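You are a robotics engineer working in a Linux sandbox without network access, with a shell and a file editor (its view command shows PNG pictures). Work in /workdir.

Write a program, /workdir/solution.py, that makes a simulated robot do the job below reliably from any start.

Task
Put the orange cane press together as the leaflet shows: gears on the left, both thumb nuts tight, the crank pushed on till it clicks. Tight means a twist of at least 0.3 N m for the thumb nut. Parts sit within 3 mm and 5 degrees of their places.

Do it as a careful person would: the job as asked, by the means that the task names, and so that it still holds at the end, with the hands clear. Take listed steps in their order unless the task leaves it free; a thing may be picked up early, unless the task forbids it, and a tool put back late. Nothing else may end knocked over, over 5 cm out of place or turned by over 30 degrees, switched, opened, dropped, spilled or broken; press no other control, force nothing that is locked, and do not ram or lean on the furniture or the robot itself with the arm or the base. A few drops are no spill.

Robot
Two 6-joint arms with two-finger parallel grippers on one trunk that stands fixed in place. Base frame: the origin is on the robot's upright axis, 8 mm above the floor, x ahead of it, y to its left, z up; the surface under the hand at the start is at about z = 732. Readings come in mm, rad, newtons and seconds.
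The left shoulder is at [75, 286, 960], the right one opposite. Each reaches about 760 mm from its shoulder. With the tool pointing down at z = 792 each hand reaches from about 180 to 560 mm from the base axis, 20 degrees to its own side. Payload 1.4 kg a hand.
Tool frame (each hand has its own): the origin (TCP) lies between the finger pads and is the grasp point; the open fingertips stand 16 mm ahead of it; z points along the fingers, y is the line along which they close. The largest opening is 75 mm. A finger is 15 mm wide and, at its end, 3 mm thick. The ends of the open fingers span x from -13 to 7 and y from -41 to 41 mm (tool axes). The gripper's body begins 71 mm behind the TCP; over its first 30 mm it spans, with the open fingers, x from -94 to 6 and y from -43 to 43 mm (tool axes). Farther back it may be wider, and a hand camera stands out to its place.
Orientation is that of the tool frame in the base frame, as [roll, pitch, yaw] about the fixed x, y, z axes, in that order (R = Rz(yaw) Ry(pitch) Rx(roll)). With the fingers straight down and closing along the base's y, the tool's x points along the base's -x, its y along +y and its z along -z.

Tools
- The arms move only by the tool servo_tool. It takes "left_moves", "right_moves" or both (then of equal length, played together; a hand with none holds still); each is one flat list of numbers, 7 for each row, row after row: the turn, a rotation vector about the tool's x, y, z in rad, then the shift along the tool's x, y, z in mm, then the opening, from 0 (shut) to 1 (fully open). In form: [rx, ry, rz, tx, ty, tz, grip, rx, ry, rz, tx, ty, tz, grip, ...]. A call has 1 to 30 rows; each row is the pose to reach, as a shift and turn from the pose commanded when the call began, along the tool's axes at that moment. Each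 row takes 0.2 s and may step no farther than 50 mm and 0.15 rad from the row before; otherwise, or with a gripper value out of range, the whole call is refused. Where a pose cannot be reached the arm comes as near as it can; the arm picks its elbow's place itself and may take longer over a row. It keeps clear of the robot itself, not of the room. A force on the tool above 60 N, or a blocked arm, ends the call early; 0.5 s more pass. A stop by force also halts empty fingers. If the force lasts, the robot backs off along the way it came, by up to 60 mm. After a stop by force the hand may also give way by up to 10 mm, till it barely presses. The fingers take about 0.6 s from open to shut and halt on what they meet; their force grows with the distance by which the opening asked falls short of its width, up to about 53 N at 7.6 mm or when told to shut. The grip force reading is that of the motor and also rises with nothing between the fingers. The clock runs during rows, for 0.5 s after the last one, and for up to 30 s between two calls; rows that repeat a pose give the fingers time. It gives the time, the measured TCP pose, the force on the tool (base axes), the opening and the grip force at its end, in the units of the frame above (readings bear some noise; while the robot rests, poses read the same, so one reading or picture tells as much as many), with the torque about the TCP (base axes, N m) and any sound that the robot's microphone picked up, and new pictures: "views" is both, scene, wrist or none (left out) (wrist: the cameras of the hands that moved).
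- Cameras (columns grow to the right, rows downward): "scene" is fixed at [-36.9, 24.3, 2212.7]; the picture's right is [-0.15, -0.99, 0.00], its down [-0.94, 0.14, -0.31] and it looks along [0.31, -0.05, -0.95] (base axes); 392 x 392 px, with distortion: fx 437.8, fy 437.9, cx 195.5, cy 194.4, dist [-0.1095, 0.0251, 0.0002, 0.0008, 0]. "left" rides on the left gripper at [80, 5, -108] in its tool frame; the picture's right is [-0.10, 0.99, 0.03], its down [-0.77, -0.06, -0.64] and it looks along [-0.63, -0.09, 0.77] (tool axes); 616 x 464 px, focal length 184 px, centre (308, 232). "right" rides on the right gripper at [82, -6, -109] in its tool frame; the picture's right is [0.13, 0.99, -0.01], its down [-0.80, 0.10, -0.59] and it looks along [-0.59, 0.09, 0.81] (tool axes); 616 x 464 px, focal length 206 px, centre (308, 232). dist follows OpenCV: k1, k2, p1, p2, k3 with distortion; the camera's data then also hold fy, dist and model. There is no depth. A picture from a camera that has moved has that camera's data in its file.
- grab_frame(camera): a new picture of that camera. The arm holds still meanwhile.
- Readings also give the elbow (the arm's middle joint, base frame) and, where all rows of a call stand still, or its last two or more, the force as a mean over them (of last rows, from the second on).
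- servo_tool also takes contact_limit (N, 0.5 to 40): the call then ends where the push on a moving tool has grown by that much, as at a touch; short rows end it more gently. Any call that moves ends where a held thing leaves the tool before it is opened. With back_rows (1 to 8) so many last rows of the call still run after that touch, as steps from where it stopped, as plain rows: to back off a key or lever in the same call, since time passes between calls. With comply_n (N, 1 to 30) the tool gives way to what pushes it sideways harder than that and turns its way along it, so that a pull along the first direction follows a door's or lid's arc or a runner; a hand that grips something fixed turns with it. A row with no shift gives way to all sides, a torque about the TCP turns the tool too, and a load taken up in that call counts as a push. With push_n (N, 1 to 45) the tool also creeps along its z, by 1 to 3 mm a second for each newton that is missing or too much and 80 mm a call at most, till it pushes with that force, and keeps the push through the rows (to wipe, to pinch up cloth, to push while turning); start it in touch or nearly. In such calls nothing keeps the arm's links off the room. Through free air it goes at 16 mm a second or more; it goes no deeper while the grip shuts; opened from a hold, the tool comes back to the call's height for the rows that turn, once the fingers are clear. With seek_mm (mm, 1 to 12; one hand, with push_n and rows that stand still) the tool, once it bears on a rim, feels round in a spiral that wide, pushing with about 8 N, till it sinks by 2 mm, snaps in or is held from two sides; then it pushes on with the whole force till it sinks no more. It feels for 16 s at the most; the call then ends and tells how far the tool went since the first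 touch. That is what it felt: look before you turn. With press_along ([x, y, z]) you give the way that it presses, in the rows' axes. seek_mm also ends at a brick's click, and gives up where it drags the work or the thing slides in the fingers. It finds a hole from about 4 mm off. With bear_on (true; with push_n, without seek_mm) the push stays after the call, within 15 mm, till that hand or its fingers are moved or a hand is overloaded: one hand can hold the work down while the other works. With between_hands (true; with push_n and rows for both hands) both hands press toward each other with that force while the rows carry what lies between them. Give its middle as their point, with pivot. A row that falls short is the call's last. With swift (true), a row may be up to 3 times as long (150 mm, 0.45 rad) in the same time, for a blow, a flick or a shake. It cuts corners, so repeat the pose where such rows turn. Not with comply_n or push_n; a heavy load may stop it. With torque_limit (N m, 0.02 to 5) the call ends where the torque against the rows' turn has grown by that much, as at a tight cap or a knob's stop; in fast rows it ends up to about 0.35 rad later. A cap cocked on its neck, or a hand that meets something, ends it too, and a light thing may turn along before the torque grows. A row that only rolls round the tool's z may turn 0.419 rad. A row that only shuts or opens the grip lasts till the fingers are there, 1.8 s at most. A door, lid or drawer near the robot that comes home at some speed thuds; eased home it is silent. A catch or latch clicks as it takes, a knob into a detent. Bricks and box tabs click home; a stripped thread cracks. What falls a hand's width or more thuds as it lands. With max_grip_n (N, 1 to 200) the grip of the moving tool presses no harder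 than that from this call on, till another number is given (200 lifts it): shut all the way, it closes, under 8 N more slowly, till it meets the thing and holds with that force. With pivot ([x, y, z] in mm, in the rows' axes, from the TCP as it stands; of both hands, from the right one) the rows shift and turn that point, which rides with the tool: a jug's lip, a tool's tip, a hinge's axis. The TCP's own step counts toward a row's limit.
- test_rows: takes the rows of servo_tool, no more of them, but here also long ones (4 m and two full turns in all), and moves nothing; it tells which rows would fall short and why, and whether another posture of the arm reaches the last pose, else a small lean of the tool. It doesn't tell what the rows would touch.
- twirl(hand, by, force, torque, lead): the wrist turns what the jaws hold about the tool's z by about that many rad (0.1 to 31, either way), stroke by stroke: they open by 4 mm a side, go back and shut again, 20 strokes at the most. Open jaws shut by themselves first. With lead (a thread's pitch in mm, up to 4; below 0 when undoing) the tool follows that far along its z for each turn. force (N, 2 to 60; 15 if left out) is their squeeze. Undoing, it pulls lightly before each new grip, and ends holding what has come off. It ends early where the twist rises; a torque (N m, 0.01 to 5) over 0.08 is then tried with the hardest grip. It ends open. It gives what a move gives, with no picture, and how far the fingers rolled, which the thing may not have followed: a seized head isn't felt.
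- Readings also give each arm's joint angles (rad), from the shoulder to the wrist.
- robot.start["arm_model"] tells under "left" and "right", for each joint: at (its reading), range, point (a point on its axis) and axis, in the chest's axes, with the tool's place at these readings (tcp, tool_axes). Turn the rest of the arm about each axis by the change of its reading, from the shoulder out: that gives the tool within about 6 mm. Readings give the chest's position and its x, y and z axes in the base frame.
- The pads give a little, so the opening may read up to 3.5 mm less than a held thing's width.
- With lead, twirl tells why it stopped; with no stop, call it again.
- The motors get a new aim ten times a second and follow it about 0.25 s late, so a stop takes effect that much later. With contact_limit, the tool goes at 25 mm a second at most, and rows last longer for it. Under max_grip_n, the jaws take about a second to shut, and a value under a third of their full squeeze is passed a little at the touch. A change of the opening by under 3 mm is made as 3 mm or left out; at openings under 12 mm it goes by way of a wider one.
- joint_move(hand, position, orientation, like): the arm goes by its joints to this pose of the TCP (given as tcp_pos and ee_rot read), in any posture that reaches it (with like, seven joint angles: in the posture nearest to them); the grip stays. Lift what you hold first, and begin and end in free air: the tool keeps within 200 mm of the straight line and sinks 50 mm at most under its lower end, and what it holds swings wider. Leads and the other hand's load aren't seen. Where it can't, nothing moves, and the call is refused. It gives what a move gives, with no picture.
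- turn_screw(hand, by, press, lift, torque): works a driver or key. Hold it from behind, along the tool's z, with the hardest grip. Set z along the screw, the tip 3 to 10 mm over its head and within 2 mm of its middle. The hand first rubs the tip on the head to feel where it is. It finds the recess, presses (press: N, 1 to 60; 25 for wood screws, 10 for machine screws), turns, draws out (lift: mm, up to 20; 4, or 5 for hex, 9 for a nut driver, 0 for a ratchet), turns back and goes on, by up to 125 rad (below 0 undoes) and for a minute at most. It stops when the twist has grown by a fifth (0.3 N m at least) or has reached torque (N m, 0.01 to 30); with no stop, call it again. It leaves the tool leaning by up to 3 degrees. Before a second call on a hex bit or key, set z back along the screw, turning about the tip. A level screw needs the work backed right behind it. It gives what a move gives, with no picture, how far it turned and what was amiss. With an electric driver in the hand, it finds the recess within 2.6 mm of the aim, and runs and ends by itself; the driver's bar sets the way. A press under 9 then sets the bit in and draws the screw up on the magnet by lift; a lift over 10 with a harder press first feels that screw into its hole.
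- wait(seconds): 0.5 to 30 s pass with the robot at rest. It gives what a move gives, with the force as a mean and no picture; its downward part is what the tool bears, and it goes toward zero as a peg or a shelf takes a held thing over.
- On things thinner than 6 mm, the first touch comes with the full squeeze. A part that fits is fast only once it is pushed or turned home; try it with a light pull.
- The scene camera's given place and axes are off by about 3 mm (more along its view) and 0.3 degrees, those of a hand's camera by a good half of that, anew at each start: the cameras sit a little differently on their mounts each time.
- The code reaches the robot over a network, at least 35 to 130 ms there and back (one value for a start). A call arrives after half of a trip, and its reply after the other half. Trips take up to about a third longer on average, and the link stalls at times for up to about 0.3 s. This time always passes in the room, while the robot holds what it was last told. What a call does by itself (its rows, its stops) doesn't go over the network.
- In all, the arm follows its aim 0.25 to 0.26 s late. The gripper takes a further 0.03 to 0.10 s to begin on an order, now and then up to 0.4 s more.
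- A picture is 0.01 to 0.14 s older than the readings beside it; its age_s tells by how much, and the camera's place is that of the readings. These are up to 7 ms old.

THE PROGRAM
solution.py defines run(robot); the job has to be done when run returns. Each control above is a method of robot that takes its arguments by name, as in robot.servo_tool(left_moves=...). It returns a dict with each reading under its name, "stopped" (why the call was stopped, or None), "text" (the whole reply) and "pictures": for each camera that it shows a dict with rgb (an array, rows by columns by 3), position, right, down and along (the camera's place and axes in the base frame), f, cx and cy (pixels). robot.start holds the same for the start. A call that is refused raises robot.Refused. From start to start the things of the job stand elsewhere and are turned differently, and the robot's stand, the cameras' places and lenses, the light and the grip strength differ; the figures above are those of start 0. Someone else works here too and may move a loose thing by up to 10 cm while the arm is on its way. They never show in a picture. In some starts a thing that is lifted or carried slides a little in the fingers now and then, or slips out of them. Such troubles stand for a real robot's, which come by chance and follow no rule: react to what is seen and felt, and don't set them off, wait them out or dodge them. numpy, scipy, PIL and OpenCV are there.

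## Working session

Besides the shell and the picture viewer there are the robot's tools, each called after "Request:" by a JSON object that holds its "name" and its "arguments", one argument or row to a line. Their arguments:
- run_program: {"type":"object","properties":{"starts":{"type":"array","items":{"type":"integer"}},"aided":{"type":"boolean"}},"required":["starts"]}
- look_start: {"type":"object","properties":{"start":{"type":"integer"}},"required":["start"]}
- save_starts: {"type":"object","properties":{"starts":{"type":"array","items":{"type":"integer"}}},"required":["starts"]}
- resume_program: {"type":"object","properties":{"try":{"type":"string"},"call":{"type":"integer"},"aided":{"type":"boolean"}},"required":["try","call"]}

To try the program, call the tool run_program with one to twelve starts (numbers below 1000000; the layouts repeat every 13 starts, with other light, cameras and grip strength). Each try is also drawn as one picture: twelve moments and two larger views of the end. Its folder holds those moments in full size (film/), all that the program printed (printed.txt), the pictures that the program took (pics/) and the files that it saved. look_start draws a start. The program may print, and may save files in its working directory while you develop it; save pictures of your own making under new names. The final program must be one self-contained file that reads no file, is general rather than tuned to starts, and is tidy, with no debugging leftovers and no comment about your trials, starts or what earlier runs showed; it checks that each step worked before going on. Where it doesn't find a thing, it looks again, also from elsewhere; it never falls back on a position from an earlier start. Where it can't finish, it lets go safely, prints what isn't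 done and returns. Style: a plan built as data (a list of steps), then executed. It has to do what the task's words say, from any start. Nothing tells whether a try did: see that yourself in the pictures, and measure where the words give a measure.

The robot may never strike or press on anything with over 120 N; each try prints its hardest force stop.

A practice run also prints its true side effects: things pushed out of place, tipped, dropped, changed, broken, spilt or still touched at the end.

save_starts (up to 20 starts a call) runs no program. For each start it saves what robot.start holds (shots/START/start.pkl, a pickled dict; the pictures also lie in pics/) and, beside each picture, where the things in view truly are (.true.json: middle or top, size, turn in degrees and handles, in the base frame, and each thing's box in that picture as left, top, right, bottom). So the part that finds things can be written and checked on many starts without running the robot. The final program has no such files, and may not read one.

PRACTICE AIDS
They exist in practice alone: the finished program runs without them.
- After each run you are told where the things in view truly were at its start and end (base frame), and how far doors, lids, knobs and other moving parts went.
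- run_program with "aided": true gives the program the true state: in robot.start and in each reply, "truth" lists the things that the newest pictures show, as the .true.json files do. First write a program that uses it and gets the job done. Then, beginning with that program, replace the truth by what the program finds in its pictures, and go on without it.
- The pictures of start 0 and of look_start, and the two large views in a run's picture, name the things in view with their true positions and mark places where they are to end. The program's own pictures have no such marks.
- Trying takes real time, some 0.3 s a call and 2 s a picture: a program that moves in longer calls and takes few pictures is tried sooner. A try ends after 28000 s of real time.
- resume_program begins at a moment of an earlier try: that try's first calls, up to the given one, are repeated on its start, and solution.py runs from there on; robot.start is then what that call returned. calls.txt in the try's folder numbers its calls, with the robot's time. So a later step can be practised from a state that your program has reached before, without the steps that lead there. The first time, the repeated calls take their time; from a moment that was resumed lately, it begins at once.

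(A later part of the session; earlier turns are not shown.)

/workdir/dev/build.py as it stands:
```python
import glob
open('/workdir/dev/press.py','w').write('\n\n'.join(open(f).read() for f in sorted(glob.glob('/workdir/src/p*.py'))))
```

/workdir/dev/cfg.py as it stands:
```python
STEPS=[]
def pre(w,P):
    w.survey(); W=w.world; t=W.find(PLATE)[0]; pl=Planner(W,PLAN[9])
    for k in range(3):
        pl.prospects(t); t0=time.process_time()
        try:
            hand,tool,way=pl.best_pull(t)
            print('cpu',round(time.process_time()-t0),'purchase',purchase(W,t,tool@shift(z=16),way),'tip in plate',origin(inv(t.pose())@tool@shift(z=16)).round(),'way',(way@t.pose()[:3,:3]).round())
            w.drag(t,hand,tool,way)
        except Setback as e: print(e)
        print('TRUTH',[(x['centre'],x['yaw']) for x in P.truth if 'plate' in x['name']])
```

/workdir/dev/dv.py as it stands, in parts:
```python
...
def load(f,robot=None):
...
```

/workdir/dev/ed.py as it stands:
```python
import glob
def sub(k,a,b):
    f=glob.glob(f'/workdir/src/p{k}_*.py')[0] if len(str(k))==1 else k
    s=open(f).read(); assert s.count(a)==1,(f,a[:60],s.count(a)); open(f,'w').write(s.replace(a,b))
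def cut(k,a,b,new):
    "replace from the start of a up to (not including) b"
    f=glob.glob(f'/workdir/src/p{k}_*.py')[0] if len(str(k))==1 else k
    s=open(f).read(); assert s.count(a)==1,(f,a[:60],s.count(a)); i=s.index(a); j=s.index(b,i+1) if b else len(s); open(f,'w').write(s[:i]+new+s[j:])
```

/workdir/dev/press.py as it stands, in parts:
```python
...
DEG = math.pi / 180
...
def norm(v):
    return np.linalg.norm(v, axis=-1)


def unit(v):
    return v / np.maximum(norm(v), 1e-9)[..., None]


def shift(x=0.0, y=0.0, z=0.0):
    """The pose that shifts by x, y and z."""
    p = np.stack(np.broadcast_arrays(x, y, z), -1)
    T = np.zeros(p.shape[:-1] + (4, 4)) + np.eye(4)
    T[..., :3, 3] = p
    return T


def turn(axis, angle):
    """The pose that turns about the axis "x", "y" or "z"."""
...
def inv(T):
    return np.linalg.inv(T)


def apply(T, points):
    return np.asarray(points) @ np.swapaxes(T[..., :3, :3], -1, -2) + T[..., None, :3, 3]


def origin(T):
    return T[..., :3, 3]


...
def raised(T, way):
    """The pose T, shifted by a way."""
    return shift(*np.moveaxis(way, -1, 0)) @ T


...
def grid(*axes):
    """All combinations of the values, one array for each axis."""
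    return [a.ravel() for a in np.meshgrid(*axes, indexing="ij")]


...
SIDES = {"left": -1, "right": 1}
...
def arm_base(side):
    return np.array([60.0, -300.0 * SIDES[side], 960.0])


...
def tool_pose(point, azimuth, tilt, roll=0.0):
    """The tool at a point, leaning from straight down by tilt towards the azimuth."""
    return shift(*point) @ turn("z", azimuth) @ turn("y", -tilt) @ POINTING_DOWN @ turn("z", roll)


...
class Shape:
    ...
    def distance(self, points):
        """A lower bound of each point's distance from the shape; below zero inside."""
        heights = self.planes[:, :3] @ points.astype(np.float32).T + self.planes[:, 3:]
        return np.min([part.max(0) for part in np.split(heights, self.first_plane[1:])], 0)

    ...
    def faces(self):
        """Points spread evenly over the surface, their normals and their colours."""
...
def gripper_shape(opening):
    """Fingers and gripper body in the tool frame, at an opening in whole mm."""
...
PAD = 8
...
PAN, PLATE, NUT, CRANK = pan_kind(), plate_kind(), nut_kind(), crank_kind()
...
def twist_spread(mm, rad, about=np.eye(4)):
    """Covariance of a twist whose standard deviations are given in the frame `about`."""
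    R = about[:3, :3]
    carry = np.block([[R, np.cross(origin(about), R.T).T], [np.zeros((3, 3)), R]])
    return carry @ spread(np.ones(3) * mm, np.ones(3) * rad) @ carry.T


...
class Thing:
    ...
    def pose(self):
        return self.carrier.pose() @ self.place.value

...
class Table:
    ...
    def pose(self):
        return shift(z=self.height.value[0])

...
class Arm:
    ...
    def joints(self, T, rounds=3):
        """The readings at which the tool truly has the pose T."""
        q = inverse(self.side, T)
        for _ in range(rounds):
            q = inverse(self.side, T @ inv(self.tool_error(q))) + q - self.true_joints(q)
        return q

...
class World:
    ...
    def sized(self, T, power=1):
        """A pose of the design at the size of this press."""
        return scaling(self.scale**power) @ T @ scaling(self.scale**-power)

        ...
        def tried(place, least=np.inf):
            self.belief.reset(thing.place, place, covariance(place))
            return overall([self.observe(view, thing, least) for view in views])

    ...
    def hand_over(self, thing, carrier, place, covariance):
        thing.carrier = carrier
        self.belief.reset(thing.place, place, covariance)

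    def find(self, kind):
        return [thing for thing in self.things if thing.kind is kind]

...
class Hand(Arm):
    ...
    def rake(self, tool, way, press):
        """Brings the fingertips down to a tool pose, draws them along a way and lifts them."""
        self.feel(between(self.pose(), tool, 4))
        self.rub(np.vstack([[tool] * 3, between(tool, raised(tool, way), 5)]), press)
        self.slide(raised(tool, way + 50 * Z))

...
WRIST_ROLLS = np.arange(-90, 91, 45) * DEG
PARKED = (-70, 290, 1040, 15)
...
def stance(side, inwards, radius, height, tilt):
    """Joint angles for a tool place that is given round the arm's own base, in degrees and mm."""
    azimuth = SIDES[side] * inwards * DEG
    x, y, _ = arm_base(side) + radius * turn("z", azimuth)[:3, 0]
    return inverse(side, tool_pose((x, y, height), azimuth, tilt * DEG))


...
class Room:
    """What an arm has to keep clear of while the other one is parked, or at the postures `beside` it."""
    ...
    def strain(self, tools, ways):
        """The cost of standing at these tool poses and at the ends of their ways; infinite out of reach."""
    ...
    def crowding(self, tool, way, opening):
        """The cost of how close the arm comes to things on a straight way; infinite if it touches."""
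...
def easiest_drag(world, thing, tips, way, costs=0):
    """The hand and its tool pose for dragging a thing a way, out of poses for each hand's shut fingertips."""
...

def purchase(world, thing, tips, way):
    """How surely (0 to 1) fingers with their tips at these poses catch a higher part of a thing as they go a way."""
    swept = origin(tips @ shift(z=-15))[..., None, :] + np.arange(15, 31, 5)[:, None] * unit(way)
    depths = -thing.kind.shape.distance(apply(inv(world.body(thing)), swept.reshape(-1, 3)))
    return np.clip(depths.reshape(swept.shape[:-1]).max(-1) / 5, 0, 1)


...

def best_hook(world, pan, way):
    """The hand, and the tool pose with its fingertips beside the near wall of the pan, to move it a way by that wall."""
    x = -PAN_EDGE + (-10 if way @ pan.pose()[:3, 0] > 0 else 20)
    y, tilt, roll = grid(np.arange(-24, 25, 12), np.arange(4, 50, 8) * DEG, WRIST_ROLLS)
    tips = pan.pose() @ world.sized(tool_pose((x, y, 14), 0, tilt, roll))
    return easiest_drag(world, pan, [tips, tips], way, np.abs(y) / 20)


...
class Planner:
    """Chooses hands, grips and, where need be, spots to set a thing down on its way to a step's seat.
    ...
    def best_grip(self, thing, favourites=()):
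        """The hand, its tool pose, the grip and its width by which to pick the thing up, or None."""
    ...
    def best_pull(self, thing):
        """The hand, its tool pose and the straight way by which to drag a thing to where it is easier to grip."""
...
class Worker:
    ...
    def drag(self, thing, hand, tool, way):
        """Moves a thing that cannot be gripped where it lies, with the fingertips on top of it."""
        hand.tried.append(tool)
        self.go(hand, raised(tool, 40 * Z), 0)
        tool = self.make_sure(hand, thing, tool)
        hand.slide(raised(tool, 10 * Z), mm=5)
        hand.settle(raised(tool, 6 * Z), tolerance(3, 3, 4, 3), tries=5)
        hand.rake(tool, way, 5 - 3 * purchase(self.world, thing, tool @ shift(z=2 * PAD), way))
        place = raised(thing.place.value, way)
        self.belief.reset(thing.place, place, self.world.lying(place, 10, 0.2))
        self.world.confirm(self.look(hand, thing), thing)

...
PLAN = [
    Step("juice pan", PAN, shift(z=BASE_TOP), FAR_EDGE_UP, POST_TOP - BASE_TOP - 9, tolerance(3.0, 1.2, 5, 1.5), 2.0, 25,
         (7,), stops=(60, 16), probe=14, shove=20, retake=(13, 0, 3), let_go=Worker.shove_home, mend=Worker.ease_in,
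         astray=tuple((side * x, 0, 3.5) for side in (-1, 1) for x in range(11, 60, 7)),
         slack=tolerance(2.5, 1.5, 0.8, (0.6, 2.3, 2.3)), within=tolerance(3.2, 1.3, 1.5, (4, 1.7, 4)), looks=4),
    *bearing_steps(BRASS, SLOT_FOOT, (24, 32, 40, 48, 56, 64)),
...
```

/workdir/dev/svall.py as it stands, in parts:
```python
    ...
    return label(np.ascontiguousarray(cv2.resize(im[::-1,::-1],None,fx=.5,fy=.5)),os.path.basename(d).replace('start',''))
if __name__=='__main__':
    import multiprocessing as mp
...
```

Request:
{"name": "run_program", "arguments": {
  "starts": [509,158,256,220],
  "aided": true
}}

```text
start 509: the program ran to its end; ended at 202 s after 51 calls; force stops 0; side effects: none; picture: runs/066_start509/film.png
truly, at the start (base frame, mm): juice pan middle [382.0, -407.0, 744.0], turned -108.0 degrees; brass bearing middle [415.0, -296.0, 743.0], turned 163.0 degrees; brass bearing middle [495.0, 137.0, 743.0], turned 4.0 degrees; white bearing middle [374.0, 272.0, 756.0], turned -101.0 degrees; white bearing middle [528.0, 73.0, 756.0], turned -174.0 degrees; black bearing middle [348.0, -71.0, 749.0], turned -141.0 degrees; black bearing middle [564.0, 244.0, 749.0], turned 117.0 degrees; green gear roller middle [534.0, -355.0, 765.0], turned -161.0 degrees; blue gear roller middle [605.0, -374.0, 765.0], turned -160.0 degrees; top plate middle [672.0, -69.0, 747.0], turned 17.0 degrees; thumb nut middle [403.0, -140.0, 741.0], turned 49.0 degrees; thumb nut middle [392.0, 197.0, 741.0], turned -55.0 degrees; press crank middle [383.0, 66.0, 744.0], turned 33.0 degrees; roller rest middle [569.0, -364.0, 740.0], turned -95.0 degrees
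truly, at the end (base frame, mm): juice pan middle [382.0, -407.0, 744.0], turned -108.0 degrees; brass bearing middle [415.0, -296.0, 743.0], turned 163.0 degrees; brass bearing middle [495.0, 137.0, 743.0], turned 4.0 degrees; white bearing middle [527.0, 75.0, 756.0], turned -171.0 degrees; black bearing middle [348.0, -71.0, 749.0], turned -141.0 degrees; black bearing middle [564.0, 244.0, 749.0], turned 117.0 degrees; green gear roller middle [534.0, -355.0, 765.0], turned -161.0 degrees; blue gear roller middle [605.0, -374.0, 765.0], turned -160.0 degrees; top plate middle [670.0, -66.0, 747.0], turned 17.0 degrees; thumb nut middle [403.0, -140.0, 741.0], turned 49.0 degrees; thumb nut middle [392.0, 197.0, 741.0], turned -55.0 degrees; press crank middle [383.0, 66.0, 744.0], turned 33.0 degrees; roller rest middle [569.0, -364.0, 740.0], turned -95.0 degrees

start 158: the program ran to its end; ended at 184 s after 58 calls; force stops 0; side effects: the hand isn't clear of cp plate; picture: runs/066_start158/film.png
truly, at the start (base frame, mm): juice pan middle [382.0, -407.0, 744.0], turned -108.0 degrees; brass bearing middle [415.0, -296.0, 743.0], turned 163.0 degrees; brass bearing middle [495.0, 137.0, 743.0], turned 4.0 degrees; white bearing middle [374.0, 272.0, 756.0], turned -101.0 degrees; white bearing middle [528.0, 73.0, 756.0], turned -174.0 degrees; black bearing middle [348.0, -71.0, 749.0], turned -141.0 degrees; black bearing middle [564.0, 244.0, 749.0], turned 117.0 degrees; green gear roller middle [534.0, -355.0, 765.0], turned -161.0 degrees; blue gear roller middle [605.0, -374.0, 765.0], turned -160.0 degrees; top plate middle [672.0, -69.0, 747.0], turned 17.0 degrees; thumb nut middle [403.0, -140.0, 741.0], turned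 49.0 degrees; thumb nut middle [392.0, 197.0, 741.0], turned -55.0 degrees; press crank middle [383.0, 66.0, 744.0], turned 33.0 degrees
truly, at the end (base frame, mm): juice pan middle [382.0, -407.0, 744.0], turned -108.0 degrees; brass bearing middle [415.0, -296.0, 743.0], turned 163.0 degrees; white bearing middle [374.0, 272.0, 756.0], turned -101.0 degrees; white bearing middle [528.0, 73.0, 756.0], turned -174.0 degrees; black bearing middle [348.0, -71.0, 749.0], turned -141.0 degrees; black bearing middle [564.0, 244.0, 749.0], turned 117.0 degrees; green gear roller middle [534.0, -355.0, 765.0], turned -161.0 degrees; blue gear roller middle [605.0, -374.0, 765.0], turned -160.0 degrees; top plate middle [658.0, 20.0, 747.0], turned -12.0 degrees; thumb nut middle [403.0, -140.0, 741.0], turned 49.0 degrees; press crank middle [383.0, 66.0, 744.0], turned 33.0 degrees; roller rest middle [569.0, -364.0, 740.0], turned -95.0 degrees

start 256: the program ran to its end; ended at 146 s after 54 calls; force stops 0; side effects: none; picture: runs/066_start256/film.png
truly, at the start (base frame, mm): juice pan middle [426.0, 135.0, 742.0], turned -93.0 degrees; brass bearing middle [416.0, -86.0, 741.0], turned 40.0 degrees; brass bearing middle [420.0, -186.0, 741.0], turned 77.0 degrees; white bearing middle [347.0, 337.0, 753.0], turned -119.0 degrees; white bearing middle [565.0, 142.0, 753.0], turned -179.0 degrees; black bearing middle [405.0, 265.0, 747.0], turned -167.0 degrees; black bearing middle [346.0, 240.0, 747.0], turned 87.0 degrees; green gear roller middle [524.0, -278.0, 763.0], turned -87.0 degrees; blue gear roller middle [599.0, -283.0, 763.0], turned -84.0 degrees; top plate middle [676.0, 46.0, 745.0], turned 104.0 degrees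; thumb nut middle [385.0, -12.0, 739.0], turned 175.0 degrees; thumb nut middle [437.0, 410.0, 739.0], turned -91.0 degrees; press crank middle [392.0, -310.0, 742.0], turned 172.0 degrees
truly, at the end (base frame, mm): juice pan middle [426.0, 135.0, 742.0], turned -93.0 degrees; brass bearing middle [416.0, -86.0, 741.0], turned 40.0 degrees; brass bearing middle [420.0, -186.0, 741.0], turned 77.0 degrees; white bearing middle [347.0, 337.0, 753.0], turned -119.0 degrees; white bearing middle [557.0, 153.0, 753.0], turned 177.0 degrees; black bearing middle [405.0, 265.0, 747.0], turned -167.0 degrees; black bearing middle [346.0, 240.0, 747.0], turned 87.0 degrees; green gear roller middle [524.0, -278.0, 763.0], turned -87.0 degrees; blue gear roller middle [599.0, -283.0, 763.0], turned -84.0 degrees; top plate middle [637.0, 257.0, 745.0], turned 93.0 degrees; thumb nut middle [385.0, -12.0, 739.0], turned 175.0 degrees; thumb nut middle [437.0, 410.0, 739.0], turned -91.0 degrees; press crank middle [392.0, -310.0, 742.0], turned 172.0 degrees

start 220: the program ran to its end; ended at 158 s after 62 calls; force stops 0; side effects: none; picture: runs/066_start220/film.png
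truly, at the start (base frame, mm): juice pan middle [290.0, -346.0, 743.0], turned 78.0 degrees; brass bearing middle [306.0, -183.0, 742.0], turned 15.0 degrees; brass bearing middle [491.0, 55.0, 742.0], turned 93.0 degrees; white bearing middle [314.0, 219.0, 754.0], turned -26.0 degrees; white bearing middle [540.0, -80.0, 754.0], turned 25.0 degrees; black bearing middle [448.0, 204.0, 748.0], turned 130.0 degrees; black bearing middle [393.0, 249.0, 748.0], turned 15.0 degrees; green gear roller middle [530.0, -293.0, 764.0], turned -93.0 degrees; blue gear roller middle [600.0, -310.0, 764.0], turned -97.0 degrees; top plate middle [709.0, -6.0, 746.0], turned 166.0 degrees; thumb nut middle [320.0, -47.0, 739.0], turned -32.0 degrees; thumb nut middle [534.0, 302.0, 739.0], turned 135.0 degrees; press crank middle [351.0, 99.0, 743.0], turned -165.0 degrees
truly, at the end (base frame, mm): juice pan middle [290.0, -346.0, 743.0], turned 78.0 degrees; brass bearing middle [306.0, -183.0, 742.0], turned 15.0 degrees; brass bearing middle [491.0, 55.0, 742.0], turned 93.0 degrees; white bearing middle [314.0, 219.0, 754.0], turned -26.0 degrees; white bearing middle [540.0, -80.0, 754.0], turned 25.0 degrees; black bearing middle [448.0, 204.0, 748.0], turned 130.0 degrees; black bearing middle [393.0, 249.0, 748.0], turned 15.0 degrees; green gear roller middle [530.0, -293.0, 764.0], turned -93.0 degrees; blue gear roller middle [600.0, -310.0, 764.0], turned -97.0 degrees; top plate middle [612.0, 123.0, 746.0], turned 154.0 degrees; thumb nut middle [320.0, -47.0, 739.0], turned -32.0 degrees; press crank middle [351.0, 99.0, 743.0], turned -165.0 degrees; roller rest middle [565.0, -301.0, 739.0], turned -93.0 degrees
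```

```bash
cd /workdir; for s in 509 158 256 220; do echo == $s; grep -v "confirm\|survey\|tried" runs/066_start$s/log.txt | sed 's/  */ /g' | cut -c1-150; done
```

```text
== 509
 /workdir/runs/066_start509
 [27-27] best_pull !! PULL left [669. -69.] by [-31. 116.] tilt 44
cpu 47 purchase 0.0 tip in plate [-18. -32. 8.] way [-120. 4. 0.]
 [31-31] settle 0.8 [-0.9 2.5 1.3 0.3 0.2 0.1] F[ 1. -1. 0.]
 [31-32] feel True off [ 3.1 -0.5 4.9 -0.3 -0.7 0.1] F[-2. 2. 1.]
 [27-35] drag !! to [669. -67.]
TRUTH [([671.0, -67.0, 747.0], 16.0)]
 [35-35] best_pull !! PULL left [669. -67.] by [-31. 116.] tilt 44
cpu 40 purchase 0.0 tip in plate [-38. 10. 8.] way [-120. 4. 0.]
 [38-39] settle 0.7 [ 0.8 1. 2.9 0. -0.2 0. ] F[ 1. -0. -0.]
 [39-40] feel True off [-0.4 -0. 0.4 -0. 0. -0.1] F[-5. 2. 1.]
 [35-43] drag !! to [670. -65.]
TRUTH [([670.0, -66.0, 747.0], 17.0)]
 [43-43] best_pull !! PULL left [670. -65.] by [-31. 116.] tilt 52
cpu 37 purchase 0.0 tip in plate [-18. 10. 8.] way [-120. 5. 0.]
 [47-47] settle 0.9 [-2.7 -0.3 1.3 0.3 0.3 -0.2] F[ 0. -0. 2.]
 [47-48] feel True off [ 3. 0.2 4.5 -0.2 -0.4 0.1] F[-4. 2. 2.]
 [43-51] drag !! to [667. -65.]
TRUTH [([670.0, -66.0, 747.0], 17.0)]
END 51 202.2 151 MB 394
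== 158
 /workdir/runs/066_start158
 [28-28] best_pull !! PULL right [671. -70.] by [-21. 77.] tilt 44
cpu 46 purchase 0.0 tip in plate [-6. 3. 31.] way [-80. 3. 0.]
 [31-33] settle 0.6 [-0.5 1.8 0.8 -0.3 0. -0.1] F[-3. -1. 1.]
 [33-34] feel True off [ 1.6 3.4 1.4 1. -0.8 0.6] F[1. 1. 2.]
 [28-37] drag !! to [661. -37.]
TRUTH [([666.0, -41.0, 747.0], 9.0)]
 [37-37] best_pull !! PULL left [661. -37.] by [ 0. 80.] tilt 44
cpu 22 purchase 0.0 tip in plate [-5. -2. 31.] way [-79. 12. 0.]
 [44-45] settle 0.7 [ 0.5 2.2 -1.7 0.2 0.6 0.1] F[-2. 0. 1.]
 [45-46] feel True off [ 2.4 -0.8 3.1 -0.4 -1. 0.1] F[-0. -0. 2.]
 [37-49] drag !! to [661. -13.]
TRUTH [([661.0, -18.0, 747.0], -1.0)]
 [49-49] best_pull !! PULL left [661. -13.] by [-21. 77.] tilt 52
cpu 5 purchase 0.92008746 tip in plate [30. -0. 8.] way [-77. -21. -0.]
 [52-54] settle 0.5 [ 0.7 0.6 2. -0.4 -0. -0.2] F[ 1. -0. 0.]
 [54-55] feel True off [ 0. -1.8 4.3 -0.4 -0.6 -0.1] F[-2. 1. 2.]
 [49-58] drag !! to [655. 23.]
TRUTH [([658.0, 20.0, 747.0], -12.0)]
END 58 184.1 97 MB 399
== 256
 /workdir/runs/066_start256
 [29-29] best_pull !! PULL left [668. 45.] by [-31. 116.] tilt 36
cpu 3 purchase 0.0 tip in plate [ 3. 1. 29.] way [ -3. 120. -0.]
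 [32-33] settle 1.0 [ 1.3 0.2 3.9 -0.4 -0.3 0. ] F[-0. -1. -0.]
 [33-34] feel True off [ 0.7 -0.7 1. -0.2 -0.2 -0.1] F[-4. 2. 1.]
 [29-37] drag !! to [664. 67.]
TRUTH [([669.0, 66.0, 745.0], 103.0)]
 [37-37] best_pull !! PULL left [664. 67.] by [-31. 116.] tilt 52
cpu 1 purchase 1.0 tip in plate [ 11. -52. 8.] way [ -3. 120. 0.]
 [41-43] settle 0.5 [-0.2 1.4 -0.5 0.1 0.5 0. ] F[-3. 1. 1.]
 [43-44] feel True off [ 2. -2.2 3.6 -0.3 -0.8 -0.1] F[1. 0. 2.]
 [37-47] drag !! to [638. 162.]
TRUTH [([645.0, 162.0, 745.0], 99.0)]
 [47-47] best_pull !! PULL left [638. 162.] by [-31. 116.] tilt 36
cpu 1 purchase 1.0 tip in plate [ 8. -36. 8.] way [-11. 120. -0.]
 [50-50] settle 1.0 [-2.9 1. 1.7 0.2 0.4 -0. ] F[ 0. -0. 1.]
 [50-51] feel True off [ 2.4 0.3 2.4 0.1 -0.1 0.1] F[-5. 2. 1.]
 [47-54] drag !! to [630. 256.]
TRUTH [([637.0, 257.0, 745.0], 93.0)]
END 54 145.5 32 MB 397
== 220
 /workdir/runs/066_start220
 [29-29] best_pull !! PULL right [703. -19.] by [-85. 85.] tilt 44
cpu 4 purchase 0.0 tip in plate [-7. 12. 31.] way [ 61. 103. 0.]
 [33-33] settle 0.8 [-1.4 -0.2 3.2 -0. 0.1 -0. ] F[-0. -0. 0.]
 [33-34] feel True off [ 1.9 -1.6 3.9 0.3 -0.2 0. ] F[-6. -2. 2.]
 [29-37] drag !! to [637. 40.]
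TRUTH [([642.0, 51.0, 746.0], 157.0)]
 [37-37] best_pull !! PULL left [637. 40.] by [-40. 69.] tilt 36
cpu 1 purchase 1.0 tip in plate [-18. -27. 8.] way [47. 65. -0.]
 [44-46] settle 0.5 [ 0.5 0.2 2. -0.6 0.1 -0. ] F[-2. 1. -0.]
 [46-47] feel True off [ 0.9 -1.2 0.4 -0.4 -0.2 -0.1] F[-2. 1. 1.]
 [37-50] drag !! to [606. 95.]
TRUTH [([610.0, 104.0, 746.0], 156.0)]
 [50-50] best_pull !! PULL left [606. 95.] by [-10. 39.] tilt 28
cpu 1 purchase 1.0 tip in plate [-16. -6. 8.] way [31. 25. 0.]
 [53-58] settle 1.0 [-0.8 1.1 -4. -0. 0.2 -0.2] F[ 2. -1. -1.]
 [58-59] feel True off [-0.3 -0.3 -0.7 -0. -0.1 -0.2] F[-4. 1. 3.]
 [50-62] drag !! to [609. 114.]
TRUTH [([612.0, 123.0, 746.0], 154.0)]
END 62 157.8 33 MB 395
```

```bash
cd /workdir/dev; cat > pl.py <<'E'
from dv import *
def state(s,xy,yaw):
    f=sorted(glob.glob(f'/workdir/runs/066_start{s}/s*.pkl'))[-1]; w=load(f)[0]; W=w.world
    for st in PLAN[:9]:
        t=[t for t in W.find(st.kind) if not t.fitted][0]; W.hand_over(t,W.frame,W.sized(st.seat),twist_spread(1,.01)); t.fitted=True
    t=W.find(PLATE)[0]; t.place.value=shift(*xy)@turn('z',(yaw-90)*DEG)
    for h in w.hands: h.tried.clear(); h.q=stance(h.side,*PARKED)
    return w,W,t
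if __name__=='__main__':
  for s,xy,yaw in ((509,(669,-69),17),(509,(670,-49),17),(256,(668,45),104),(220,(703,-19),166),(509,(710,-69),17),(256,(720,45),104),(220,(740,-19),166)):
    w,W,t=state(s,xy,yaw); pl=Planner(W,PLAN[9]); t0=time.process_time(); g=pl.best_grip(t); print(s,xy,'grip',g and g[0].side,round(time.process_time()-t0),end=' | '); t0=time.process_time()
    try:
        hand,tool,way=pl.best_pull(t)
        print(hand.side,way.round(),'tilt',round(math.acos(-tool[2,2])/DEG),'cpu',round(time.process_time()-t0),'purchase',purchase(W,t,tool@shift(z=16),way),'tip',origin(inv(t.pose())@tool@shift(z=16)).round(),'way',(way@t.pose()[:3,:3]).round(),flush=True)
    except Setback as e: print(e,round(time.process_time()-t0))
E
timeout 570 python3 pl.py; grep -n "def leeway" -A8 ../src/p1*; grep -n "STRETCHED =\|JOINT_LOW =\|JOINT_HIGH =" ../src/p1*
```

```text
509 (669, -69) grip None 1 | left [-31. 116.   0.] tilt 44 cpu 50 purchase 0.0 tip [-28.  14.   8.] way [-120.    4.    0.]
509 (670, -49) grip None 1 | left [-31. 116.   0.] tilt 44 cpu 20 purchase 0.0 tip [-18.  10.   8.] way [-120.    4.    0.]
256 (668, 45) grip None 1 | left [-60. 104.   0.] tilt 36 cpu 3 purchase 0.0 tip [ 3.  1. 29.] way [-33. 115.   0.]
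220 (703, -19) grip None 1 | right [-85.  85.   0.] tilt 44 cpu 7 purchase 0.0 tip [-7. 12. 31.] way [ 62. 103.   0.]
509 (710, -69) grip None 1 | left [-60. 104.   0.] tilt 52 cpu 35 purchase 0.0 tip [-30. -10.   8.] way [-117.  -27.    0.]
256 (720, 45) grip None 1 | left [-85.  85.   0.] tilt 44 cpu 4 purchase 0.0 tip [-17.  10.   8.] way [-62. 103.   0.]
220 (740, -19) grip None 1 | left [-116.   31.    0.] tilt 52 cpu 29 purchase 0.0 tip [15. 35.  8.] way [  2. 120.   0.]
161:def leeway(q):
162-    """How far the joints are from their stops, or the arm from being stretched out."""
163-    return np.minimum(np.minimum(q - JOINT_LOW, JOINT_HIGH - q).min(-1), (q[..., 2] - STRETCHED - 0.3) / 4)
164-
165-
166-def jacobian(side, q, point=np.eye(4)):
167-    """Motion of a frame that rides with the tool (mm and rad, base axes) for each joint's turn."""
168-    T = forward(side, q + 1e-5 * np.eye(7, 6)) @ point
169-    return difference(T[:6], T[6]).T / 1e-5
114:JOINT_LOW = np.array([-2.58, -1.535, 0.035, -1.535, 0.035, -2.059])
115:JOINT_HIGH = np.array([3.01, 2.059, 3.054, 1.535, 3.106, 2.059])
117:STRETCHED = math.atan2(ELBOW_OFFSET, FOREARM)
```

```bash
cd /workdir/dev; cat > pl2.py <<'E'
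from pl import *
w,W,t=state(509,(669,-69),17); h=w.hands[0]; room=Room(W,h,t); print(h.side,arm_base('left'),room.floor)
for z in (8,18):
 for tilt in (44,52,60,68):
  for roll in (-90,-45,0,45,90):
    o=[]
    for r in range(680,771,15):
        p=arm_base('left')+r*turn('z',-10*DEG)[:3,0]; p[2]=room.floor+z
        T=(tool_pose(p,-10*DEG,tilt*DEG,roll*DEG)@shift(z=-16))[None]
        s=room.strain(T,40*Z)[0]; q=h.joints(T[0])
        o.append('  s  ' if np.isinf(s) else '  c  ' if np.isinf(room.crowding(T[0],0*Z,0)) else f'{s:5.1f}')
        if r==710: qq=q
    print(z,tilt,f'{roll:4}',*o,qq)
E
python3 pl2.py
```

```text
left [ 60. 300. 960.] 729.4309777804948
8 44  -90   1.7   2.2   s     s     s     s     s   [0.1  1.54 0.43 0.38 1.51 1.52]
8 44  -45   s     s     s     s     s     s     s   [ 0.13  1.59 -0.14  0.9   1.53  0.76]
8 44    0   s     s     s     s     s     s     s   [ 0.18  1.57 -0.2   0.98  1.57  0.01]
8 44   45   s     s     s     s     s     s     s   [ 0.23  1.59 -0.14  0.9   1.6  -0.74]
8 44   90   1.7   2.2   s     s     s     s     s   [ 0.25  1.53  0.44  0.37  1.62 -1.51]
8 52  -90   2.5   2.6   2.8   s     s     s     s   [ 0.1   1.39  0.85 -0.04  1.5   1.53]
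8 52  -45   2.6   2.9   s     s     s     s     s   [0.12 1.46 0.6  0.15 1.52 0.76]
8 52    0   s     s     s     s     s     s     s   [0.18 1.54 0.41 0.27 1.57 0.01]
8 52   45   2.6   2.9   s     s     s     s     s   [ 0.23  1.46  0.6   0.15  1.61 -0.75]
8 52   90   2.5   2.6   2.8   s     s     s     s   [ 0.25  1.39  0.85 -0.04  1.63 -1.52]
8 60  -90   3.8   3.9   4.0   4.3   s     s     s   [ 0.1   1.38  1.02 -0.33  1.49  1.54]
8 60  -45   s     s     s     s     s     s     s   [ 0.12  1.37  0.91 -0.21  1.52  0.77]
8 60    0   s     s     s     s     s     s     s   [ 0.18  1.37  0.86 -0.16  1.57  0.01]
8 60   45   3.9   4.0   4.1   4.9   s     s     s   [ 0.23  1.37  0.91 -0.21  1.62 -0.75]
8 60   90   3.8   3.9   4.0   4.3   s     s     s   [ 0.25  1.38  1.02 -0.33  1.64 -1.52]
8 68  -90   c     c     c     c     c     s     s   [ 0.1   1.41  1.1  -0.58  1.49  1.55]
8 68  -45   s     s     s     s     s     s     s   [ 0.12  1.37  1.06 -0.5   1.51  0.77]
8 68    0   s     s     s     s     s     s     s   [ 0.18  1.35  1.05 -0.47  1.57  0.01]
8 68   45   s     s     s     s     s     s     s   [ 0.23  1.37  1.06 -0.5   1.62 -0.76]
8 68   90   c     c     c     c     c     s     s   [ 0.26  1.41  1.1  -0.59  1.65 -1.53]
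18 44  -90   1.7   2.1   s     s     s     s     s   [0.1  1.51 0.46 0.38 1.51 1.52]
18 44  -45   s     s     s     s     s     s     s   [ 0.13  1.57 -0.14  0.92  1.53  0.76]
18 44    0   s     s     s     s     s     s     s   [ 0.18  1.55 -0.2   1.    1.57  0.01]
18 44   45   s     s     s     s     s     s     s   [ 0.23  1.57 -0.14  0.92  1.6  -0.74]
18 44   90   1.7   2.1   s     s     s     s     s   [ 0.25  1.5   0.47  0.38  1.62 -1.51]
18 52  -90   2.4   2.6   2.8   s     s     s     s   [ 0.1   1.37  0.87 -0.02  1.5   1.53]
18 52  -45   2.6   2.8   s     s     s     s     s   [0.12 1.44 0.61 0.16 1.52 0.76]
18 52    0   2.6   3.2   s     s     s     s     s   [0.18 1.51 0.43 0.27 1.57 0.01]
18 52   45   2.6   2.8   s     s     s     s     s   [ 0.23  1.44  0.62  0.16  1.61 -0.75]
18 52   90   2.4   2.6   2.8   s     s     s     s   [ 0.25  1.37  0.87 -0.03  1.63 -1.52]
18 60  -90   3.8   3.9   4.0   4.2   s     s     s   [ 0.1   1.35  1.04 -0.32  1.49  1.54]
18 60  -45   3.9   3.9   4.1   4.8   s     s     s   [ 0.12  1.34  0.93 -0.2   1.52  0.77]
18 60    0   s     s     s     s     s     s     s   [ 0.18  1.34  0.88 -0.15  1.57  0.01]
18 60   45   3.9   3.9   4.1   4.8   s     s     s   [ 0.23  1.34  0.93 -0.2   1.62 -0.75]
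18 60   90   3.8   3.9   4.0   4.2   s     s     s   [ 0.25  1.35  1.04 -0.32  1.64 -1.52]
18 68  -90   5.8   5.8   5.9   6.0   6.4   s     s   [ 0.1   1.38  1.12 -0.58  1.49  1.55]
18 68  -45   s     s     s     s     s     s     s   [ 0.12  1.34  1.08 -0.49  1.51  0.77]
18 68    0   s     s     s     s     s     s     s   [ 0.18  1.32  1.07 -0.45  1.57  0.01]
18 68   45   s     s     s     s     s     s     s   [ 0.23  1.34  1.08 -0.49  1.62 -0.76]
18 68   90   5.8   5.8   5.9   6.0   6.4   s     s   [ 0.26  1.38  1.12 -0.58  1.65 -1.53]
```

```bash
cd /workdir/dev; cat > pl3.py <<'E'
from pl import *
import collections
for s,xy,yaw,way in ((509,(669,-69),17,(-31,116,0)),(256,(668,45),104,(-60,104,0)),(220,(703,-19),166,(-85,85,0))):
    w,W,t=state(s,xy,yaw); way=np.array(way,float)
    body, shape = W.body(t), t.kind.shape
    middle = apply(body, [shape.centre])[0]
    points = apply(body, shape.faces[0][shape.faces[1] @ body[2, :3] > 0.7])
    which, tilt, roll = grid(np.arange(len(points)), np.arange(-12, 70, 8) * DEG, WRIST_ROLLS)
    tips = np.array([tool_pose(points[which].T, math.atan2(*(middle - arm_base(side))[1::-1]), tilt, roll) for side in SIDES])
    p=purchase(W,t,tips,way); tools=tips@shift(z=-16); C=collections.defaultdict(str)
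    print(s,len(points),[(x.kind.name,origin(x.pose()).round()) for x in W.things if x.kind in(FRAME,LEAFLET)])
    for h in range(2):
        room=Room(W,W.arms[h],t); st=room.strain(tools[h],40*Z)+room.strain(raised(tools[h],way),50*Z)
        for i in np.flatnonzero((p[h]>.5)&np.isfinite(st)):
            T=tools[h,i]
            r='g' if gap(gripper_shape(0), raised(T, 7 * Z), shape, body)<2 else 'c' if np.isinf(room.crowding(T,way,0)) else 'u' if np.isinf(room.crowding(raised(T,45*Z),way,0)) else str(min(9,round(room.crowding(T,way,0)+room.crowding(raised(T,45*Z),way,0))))
            C[h,round(tilt[i]/DEG),round(roll[i]/DEG)]+=r
    print(sorted(C.items()))
E
python3 pl3.py
```

```text
509 189 [('frame', array([ 493., -151.,  729.])), ('leaflet', array([ 840., -452.,  729.]))]
[((0, 60, -90), 'ggggg'), ((0, 60, 90), 'gggg'), ((0, 68, -90), 'gggggg'), ((0, 68, 90), 'ggggg'), ((1, 36, 90), 'ccccgc'), ((1, 44, -90), 'ggcggggg'), ((1, 44, -45), 'cccg'), ((1, 44, 0), 'ccc'), ((1, 44, 45), 'ccccgcc'), ((1, 44, 90), 'ccgcccccccc'), ((1, 52, -90), 'gggggcggggg'), ((1, 52, -45), 'gcgggcggggc'), ((1, 52, 0), 'gcgccccgccc'), ((1, 52, 45), 'gcgccccggcc'), ((1, 52, 90), 'ccgcccccccc'), ((1, 60, -90), 'gggggcggggg'), ((1, 60, -45), 'gcgggcggggc'), ((1, 60, 90), 'ccgcccccccc'), ((1, 68, -90), 'gggggcggggg'), ((1, 68, 90), 'gcgcgccccgg')]
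256 189 [('frame', array([507., -73., 730.])), ('leaflet', array([ 767., -454.,  731.]))]
[((0, 36, -90), 'g'), ((0, 44, -90), 'gggggggg'), ((0, 44, -45), 'g'), ((0, 44, 90), 'ggggggg'), ((0, 52, -90), 'gggggggg'), ((0, 52, -45), 'ggggggg'), ((0, 52, 0), 'gggggg'), ((0, 52, 45), 'ggggggg'), ((0, 52, 90), 'gcgggggg'), ((0, 60, -90), 'gggggggg'), ((0, 60, 45), 'gcgggggg'), ((0, 60, 90), 'gcgggggg'), ((0, 68, -90), 'ggggggggg'), ((0, 68, 90), 'gcggggggg'), ((1, 52, -90), 'gggg'), ((1, 52, 90), 'cccggggggg'), ((1, 60, -90), 'gggggggg'), ((1, 60, 90), 'ccgcgggggg'), ((1, 68, -90), 'gggggggggg'), ((1, 68, 90), 'ccgcgggggg')]
220 189 [('frame', array([ 431., -107.,  733.])), ('leaflet', array([ 757., -403.,  733.]))]
[((0, 60, -90), 'gg'), ((0, 60, 90), 'gg'), ((0, 68, -90), 'gggg'), ((0, 68, 90), 'ggg'), ((1, 52, -90), 'gg'), ((1, 52, 90), 'gg'), ((1, 60, -90), 'ggggggggg'), ((1, 60, -45), 'gggg'), ((1, 60, 90), 'gggggcg'), ((1, 68, -90), 'ggggggggg'), ((1, 68, 90), 'ggggcgcgc')]
```

```bash
cd /workdir/dev; python3 - <<'E'
from ed import *
cut(8,'def purchase','def best_hook','''def beyond_edges(shape, body, tops, ahead):
    """Points at the height of these tops of a shape that have one of its edges a little ahead of them."""
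    points = (tops - np.arange(6, 31, 6)[:, None, None] * ahead).reshape(-1, 3)
    here, left, right = (shape.distance(apply(inv(body), points - 4 * Z + along * ahead + aside * np.cross(Z, ahead)))
                         for along, aside in ((0, 0), (16, 4), (16, -4)))
    return points[(here > 6) & (left < 0) & (right < 0)]


def best_fingerhold(world, thing, way):
    """The hand, and the tool pose with its fingertips on top of a thing, to drag it a way without upsetting it.

    The tips may slide on a flat top, so they reach over an edge if they can.
    """
    body, shape = world.body(thing), thing.kind.shape
    middle = apply(body, [shape.centre])[0]
    tops = apply(body, shape.faces[0][shape.faces[1] @ body[2, :3] > 0.7])
    points = np.vstack([tops, beyond_edges(shape, body, tops, unit(way))])
    loaded = points + 0.25 * (points[:, 2:] - world.table.pose()[2, 3]) * unit(way)
    which, tilt, roll = grid(np.arange(len(points)), np.arange(-12, 70, 8) * DEG, WRIST_ROLLS)
    tips = [tool_pose(points[which].T, math.atan2(*(middle - arm_base(side))[1::-1]), tilt, roll) for side in SIDES]
    lopsided = norm((loaded[which] - middle)[:, :2]) / shape.radius
    return easiest_drag(world, thing, tips, way, 6 * lopsided**2 + 5 * (which < len(tops)))


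''')
sub(9,'hand.rake(tool, way, 5 - 3 * purchase(self.world, thing, tool @ shift(z=2 * PAD), way))','hand.rake(tool, way, 5)')
E
python3 build.py; sed -i "s/'purchase',purchase(W,t,tool@shift(z=16),way),//" pl.py cfg.py; timeout 570 python3 pl.py
```

```text
509 (669, -69) grip None 1 | left [-31. 116.   0.] tilt 60 cpu 39 tip [ 16. -14.  31.] way [-120.    4.    0.]
509 (670, -49) grip None 1 | left [-31. 116.   0.] tilt 60 cpu 11 tip [15.  1. 31.] way [-120.    4.    0.]
256 (668, 45) grip None 1 | left [-60. 104.   0.] tilt 52 cpu 2 tip [  7. -30.  29.] way [-33. 115.   0.]
220 (703, -19) grip None 1 | left [-85.  85.   0.] tilt 68 cpu 4 tip [ -5. -29.  31.] way [ 62. 103.   0.]
509 (710, -69) grip None 1 | right [-60. 104.   0.] tilt 44 cpu 28 tip [17.  9. 31.] way [-117.  -27.    0.]
256 (720, 45) grip None 1 | left [-85.  85.   0.] tilt 60 cpu 2 tip [ 11. -27.  29.] way [-62. 103.   0.]
220 (740, -19) grip None 1 | left [-116.   31.    0.] tilt 52 cpu 17 tip [15. 35.  8.] way [  2. 120.   0.]
```

```bash
cd /workdir/dev; python3 - <<'E'
from ed import *
sub(8,'np.arange(-12, 70, 8)','np.arange(-12, 61, 8)')
E
python3 build.py; sed -i 's/range(3)/range(2)/' cfg.py; cat cfg.py
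```

```text
STEPS=[]
def pre(w,P):
    w.survey(); W=w.world; t=W.find(PLATE)[0]; pl=Planner(W,PLAN[9])
    for k in range(2):
        pl.prospects(t); t0=time.process_time()
        try:
            hand,tool,way=pl.best_pull(t)
            print('cpu',round(time.process_time()-t0),'tip in plate',origin(inv(t.pose())@tool@shift(z=16)).round(),'way',(way@t.pose()[:3,:3]).round())
            w.drag(t,hand,tool,way)
        except Setback as e: print(e)
        print('TRUTH',[(x['centre'],x['yaw']) for x in P.truth if 'plate' in x['name']])
```

Request:
{"name": "run_program", "arguments": {
  "starts": [509,158,256,220],
  "aided": true
}}

```text
start 509: the program ran to its end; ended at 130 s after 44 calls; force stops 0; side effects: none; picture: runs/067_start509/film.png
truly, at the start (base frame, mm): juice pan middle [382.0, -407.0, 744.0], turned -108.0 degrees; brass bearing middle [415.0, -296.0, 743.0], turned 163.0 degrees; brass bearing middle [495.0, 137.0, 743.0], turned 4.0 degrees; white bearing middle [374.0, 272.0, 756.0], turned -101.0 degrees; white bearing middle [528.0, 73.0, 756.0], turned -174.0 degrees; black bearing middle [348.0, -71.0, 749.0], turned -141.0 degrees; black bearing middle [564.0, 244.0, 749.0], turned 117.0 degrees; green gear roller middle [534.0, -355.0, 765.0], turned -161.0 degrees; blue gear roller middle [605.0, -374.0, 765.0], turned -160.0 degrees; top plate middle [672.0, -69.0, 747.0], turned 17.0 degrees; thumb nut middle [403.0, -140.0, 741.0], turned 49.0 degrees; thumb nut middle [392.0, 197.0, 741.0], turned -55.0 degrees; press crank middle [383.0, 66.0, 744.0], turned 33.0 degrees; roller rest middle [569.0, -364.0, 740.0], turned -95.0 degrees
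truly, at the end (base frame, mm): juice pan middle [382.0, -407.0, 744.0], turned -108.0 degrees; brass bearing middle [415.0, -296.0, 743.0], turned 163.0 degrees; white bearing middle [374.0, 272.0, 756.0], turned -101.0 degrees; white bearing middle [517.0, 82.0, 756.0], turned -175.0 degrees; black bearing middle [348.0, -71.0, 749.0], turned -141.0 degrees; black bearing middle [564.0, 244.0, 749.0], turned 117.0 degrees; green gear roller middle [534.0, -355.0, 765.0], turned -161.0 degrees; blue gear roller middle [605.0, -374.0, 765.0], turned -160.0 degrees; top plate middle [658.0, -17.0, 747.0], turned 0.0 degrees; thumb nut middle [403.0, -140.0, 741.0], turned 49.0 degrees; press crank middle [383.0, 66.0, 744.0], turned 33.0 degrees; roller rest middle [569.0, -364.0, 740.0], turned -95.0 degrees

start 158: the program ran to its end; ended at 138 s after 47 calls; force stops 0; side effects: none; picture: runs/067_start158/film.png
truly, at the start (base frame, mm): juice pan middle [382.0, -407.0, 744.0], turned -108.0 degrees; brass bearing middle [415.0, -296.0, 743.0], turned 163.0 degrees; brass bearing middle [495.0, 137.0, 743.0], turned 4.0 degrees; white bearing middle [374.0, 272.0, 756.0], turned -101.0 degrees; white bearing middle [528.0, 73.0, 756.0], turned -174.0 degrees; black bearing middle [348.0, -71.0, 749.0], turned -141.0 degrees; black bearing middle [564.0, 244.0, 749.0], turned 117.0 degrees; green gear roller middle [534.0, -355.0, 765.0], turned -161.0 degrees; blue gear roller middle [605.0, -374.0, 765.0], turned -160.0 degrees; top plate middle [672.0, -69.0, 747.0], turned 17.0 degrees; thumb nut middle [403.0, -140.0, 741.0], turned 49.0 degrees; thumb nut middle [392.0, 197.0, 741.0], turned -55.0 degrees; press crank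 middle [383.0, 66.0, 744.0], turned 33.0 degrees
truly, at the end (base frame, mm): juice pan middle [382.0, -407.0, 744.0], turned -108.0 degrees; brass bearing middle [415.0, -296.0, 743.0], turned 163.0 degrees; brass bearing middle [495.0, 137.0, 743.0], turned 4.0 degrees; white bearing middle [528.0, 73.0, 756.0], turned -174.0 degrees; black bearing middle [348.0, -71.0, 749.0], turned -141.0 degrees; black bearing middle [564.0, 244.0, 749.0], turned 117.0 degrees; green gear roller middle [534.0, -355.0, 765.0], turned -161.0 degrees; blue gear roller middle [605.0, -374.0, 765.0], turned -160.0 degrees; top plate middle [642.0, 64.0, 747.0], turned 1.0 degrees; thumb nut middle [403.0, -140.0, 741.0], turned 49.0 degrees; thumb nut middle [392.0, 197.0, 741.0], turned -55.0 degrees; press crank middle [383.0, 66.0, 744.0], turned 33.0 degrees

start 256: the program ran to its end; ended at 117 s after 45 calls; force stops 0; side effects: none; picture: runs/067_start256/film.png
truly, at the start (base frame, mm): juice pan middle [426.0, 135.0, 742.0], turned -93.0 degrees; brass bearing middle [416.0, -86.0, 741.0], turned 40.0 degrees; brass bearing middle [420.0, -186.0, 741.0], turned 77.0 degrees; white bearing middle [347.0, 337.0, 753.0], turned -119.0 degrees; white bearing middle [565.0, 142.0, 753.0], turned -179.0 degrees; black bearing middle [405.0, 265.0, 747.0], turned -167.0 degrees; black bearing middle [346.0, 240.0, 747.0], turned 87.0 degrees; green gear roller middle [524.0, -278.0, 763.0], turned -87.0 degrees; blue gear roller middle [599.0, -283.0, 763.0], turned -84.0 degrees; top plate middle [676.0, 46.0, 745.0], turned 104.0 degrees; thumb nut middle [385.0, -12.0, 739.0], turned 175.0 degrees; thumb nut middle [437.0, 410.0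, 739.0], turned -91.0 degrees; press crank middle [392.0, -310.0, 742.0], turned 172.0 degrees
truly, at the end (base frame, mm): juice pan middle [426.0, 135.0, 742.0], turned -93.0 degrees; brass bearing middle [416.0, -86.0, 741.0], turned 40.0 degrees; brass bearing middle [420.0, -186.0, 741.0], turned 77.0 degrees; white bearing middle [347.0, 337.0, 753.0], turned -119.0 degrees; white bearing middle [565.0, 142.0, 753.0], turned -179.0 degrees; black bearing middle [405.0, 265.0, 747.0], turned -167.0 degrees; black bearing middle [346.0, 240.0, 747.0], turned 87.0 degrees; green gear roller middle [524.0, -278.0, 763.0], turned -87.0 degrees; blue gear roller middle [599.0, -283.0, 763.0], turned -84.0 degrees; top plate middle [646.0, 165.0, 745.0], turned 95.0 degrees; thumb nut middle [385.0, -12.0, 739.0], turned 175.0 degrees; thumb nut middle [437.0, 410.0, 739.0], turned -91.0 degrees; press crank middle [392.0, -310.0, 742.0], turned 172.0 degrees

start 220: the program ran to its end; ended at 136 s after 50 calls; force stops 0; side effects: none; picture: runs/067_start220/film.png
truly, at the start (base frame, mm): juice pan middle [290.0, -346.0, 743.0], turned 78.0 degrees; brass bearing middle [306.0, -183.0, 742.0], turned 15.0 degrees; brass bearing middle [491.0, 55.0, 742.0], turned 93.0 degrees; white bearing middle [314.0, 219.0, 754.0], turned -26.0 degrees; white bearing middle [540.0, -80.0, 754.0], turned 25.0 degrees; black bearing middle [448.0, 204.0, 748.0], turned 130.0 degrees; black bearing middle [393.0, 249.0, 748.0], turned 15.0 degrees; green gear roller middle [530.0, -293.0, 764.0], turned -93.0 degrees; blue gear roller middle [600.0, -310.0, 764.0], turned -97.0 degrees; top plate middle [709.0, -6.0, 746.0], turned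 166.0 degrees; thumb nut middle [320.0, -47.0, 739.0], turned -32.0 degrees; thumb nut middle [534.0, 302.0, 739.0], turned 135.0 degrees; press crank middle [351.0, 99.0, 743.0], turned -165.0 degrees
truly, at the end (base frame, mm): juice pan middle [290.0, -346.0, 743.0], turned 78.0 degrees; brass bearing middle [306.0, -183.0, 742.0], turned 15.0 degrees; brass bearing middle [491.0, 55.0, 742.0], turned 93.0 degrees; white bearing middle [314.0, 219.0, 754.0], turned -26.0 degrees; white bearing middle [540.0, -80.0, 754.0], turned 25.0 degrees; black bearing middle [448.0, 204.0, 748.0], turned 130.0 degrees; black bearing middle [393.0, 249.0, 748.0], turned 15.0 degrees; green gear roller middle [530.0, -293.0, 764.0], turned -93.0 degrees; blue gear roller middle [600.0, -310.0, 764.0], turned -97.0 degrees; top plate middle [614.0, 97.0, 746.0], turned 158.0 degrees; thumb nut middle [320.0, -47.0, 739.0], turned -32.0 degrees; press crank middle [351.0, 99.0, 743.0], turned -165.0 degrees; roller rest middle [565.0, -301.0, 739.0], turned -93.0 degrees
```

```bash
cd /workdir; for s in 509 158 256 220; do echo == $s; grep -v "confirm\|survey\|tried" runs/067_start$s/log.txt | sed 's/  */ /g' | cut -c1-150; done
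```

```text
== 509
 /workdir/runs/067_start509
 [27-27] best_pull !! PULL left [669. -70.] by [-31. 116.] tilt 60
cpu 35 tip in plate [ 16. -14. 31.] way [-120. 4. 0.]
 [31-32] settle 0.8 [-0.2 2.3 0.7 0.1 -0.3 0.3] F[0. 0. 0.]
 [32-33] feel True off [-1.7 -2.3 0.2 0.1 0. -0. ] F[-4. 4. 1.]
 [27-36] drag !! to [657. -20.]
TRUTH [([659.0, -21.0, 747.0], -1.0)]
 [36-36] best_pull !! PULL left [657. -20.] by [-21. 77.] tilt 44
cpu 6 tip in plate [15. 5. 31.] way [-77. -21. 0.]
 [40-40] settle 0.8 [-2.3 2.5 -0.7 0.4 0.4 0. ] F[ 1. -2. 1.]
 [40-41] feel True off [-0.2 -0.1 1.6 -0.2 0. -0. ] F[-4. 3. 1.]
 [36-44] drag !! to [658. -14.]
TRUTH [([658.0, -17.0, 747.0], 0.0)]
END 44 130.3 63 MB 399
== 158
 /workdir/runs/067_start158
 [28-28] best_pull !! PULL right [671. -71.] by [-31. 116.] tilt 36
cpu 37 tip in plate [18. 3. 31.] way [-120. 4. 0.]
 [31-32] settle 0.3 [-1. -0.9 -0.2 -0.2 -0. -0.4] F[2. 1. 0.]
 [32-33] feel True off [ 1.8 -1.7 1.1 0. -0.7 -0.4] F[-5. -0. 1.]
 [28-36] drag !! to [662. 21.]
TRUTH [([662.0, 21.0, 747.0], 4.0)]
 [36-36] best_pull !! PULL left [662. 21.] by [-21. 77.] tilt 36
cpu 2 tip in plate [ 16. -11. 31.] way [-79. -14. 1.]
 [42-43] settle 0.2 [-0.2 0.7 0.5 -0.4 -0.1 -0. ] F[ 1. -1. -1.]
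 [43-44] feel True off [ 1.8 0.6 2.3 0.1 -0.4 0.2] F[-4. 2. 1.]
 [36-47] drag !! to [643. 65.]
TRUTH [([642.0, 64.0, 747.0], 1.0)]
END 47 138.1 60 MB 398
== 256
 /workdir/runs/067_start256
 [29-29] best_pull !! PULL left [668. 45.] by [-31. 116.] tilt 52
cpu 2 tip in plate [ 1. -31. 29.] way [ -3. 120. -0.]
 [32-33] settle 0.3 [-0.7 1. 0. -0.1 -0.2 0.1] F[ 0. -1. -0.]
 [33-34] feel True off [ 0.3 -1. 0.9 -0.1 -0. -0.2] F[-5. 2. 0.]
 [29-37] drag !! to [635. 149.]
TRUTH [([643.0, 149.0, 745.0], 98.0)]
 [37-37] best_pull !! PULL left [635. 149.] by [ 0. 120.] tilt 28
cpu 1 tip in plate [ -1. -28. 29.] way [ 18. 119. -0.]
 [41-41] settle 0.8 [-0.3 -2.3 0.9 -0.1 0.1 -0.2] F[-3. 1. 0.]
 [41-42] feel True off [-0.9 1.5 -0.2 0. 0.2 0.1] F[ 0. -1. 1.]
 [37-45] drag !! to [635. 268.]
TRUTH [([646.0, 165.0, 745.0], 95.0)]
END 45 117.1 26 MB 399
== 220
 /workdir/runs/067_start220
 [29-29] best_pull !! PULL right [703. -19.] by [-85. 85.] tilt 44
cpu 3 tip in plate [-7. 12. 31.] way [ 61. 103. 0.]
 [33-34] settle 0.8 [ 0.8 -0.3 3.1 -0. -1. 0. ] F[2. 1. 0.]
 [34-35] feel True off [ 3. -1.1 3.7 0.4 -0.3 0. ] F[-5. -3. 2.]
 [29-38] drag !! to [646. 32.]
TRUTH [([652.0, 42.0, 746.0], 160.0)]
 [38-38] best_pull !! PULL left [646. 32.] by [-40. 69.] tilt 36
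cpu 1 tip in plate [-14. -6. 31.] way [50. 63. -0.]
 [44-46] settle 0.4 [ 0.6 1.2 0.3 -0.3 0.3 -0.3] F[-1. 1. -0.]
 [46-47] feel True off [-1.2 -0.7 -0.1 0.2 -0.1 -0. ] F[-0. 1. 3.]
 [38-50] drag !! to [610. 89.]
TRUTH [([614.0, 97.0, 746.0], 158.0)]
END 50 136.0 27 MB 398
```

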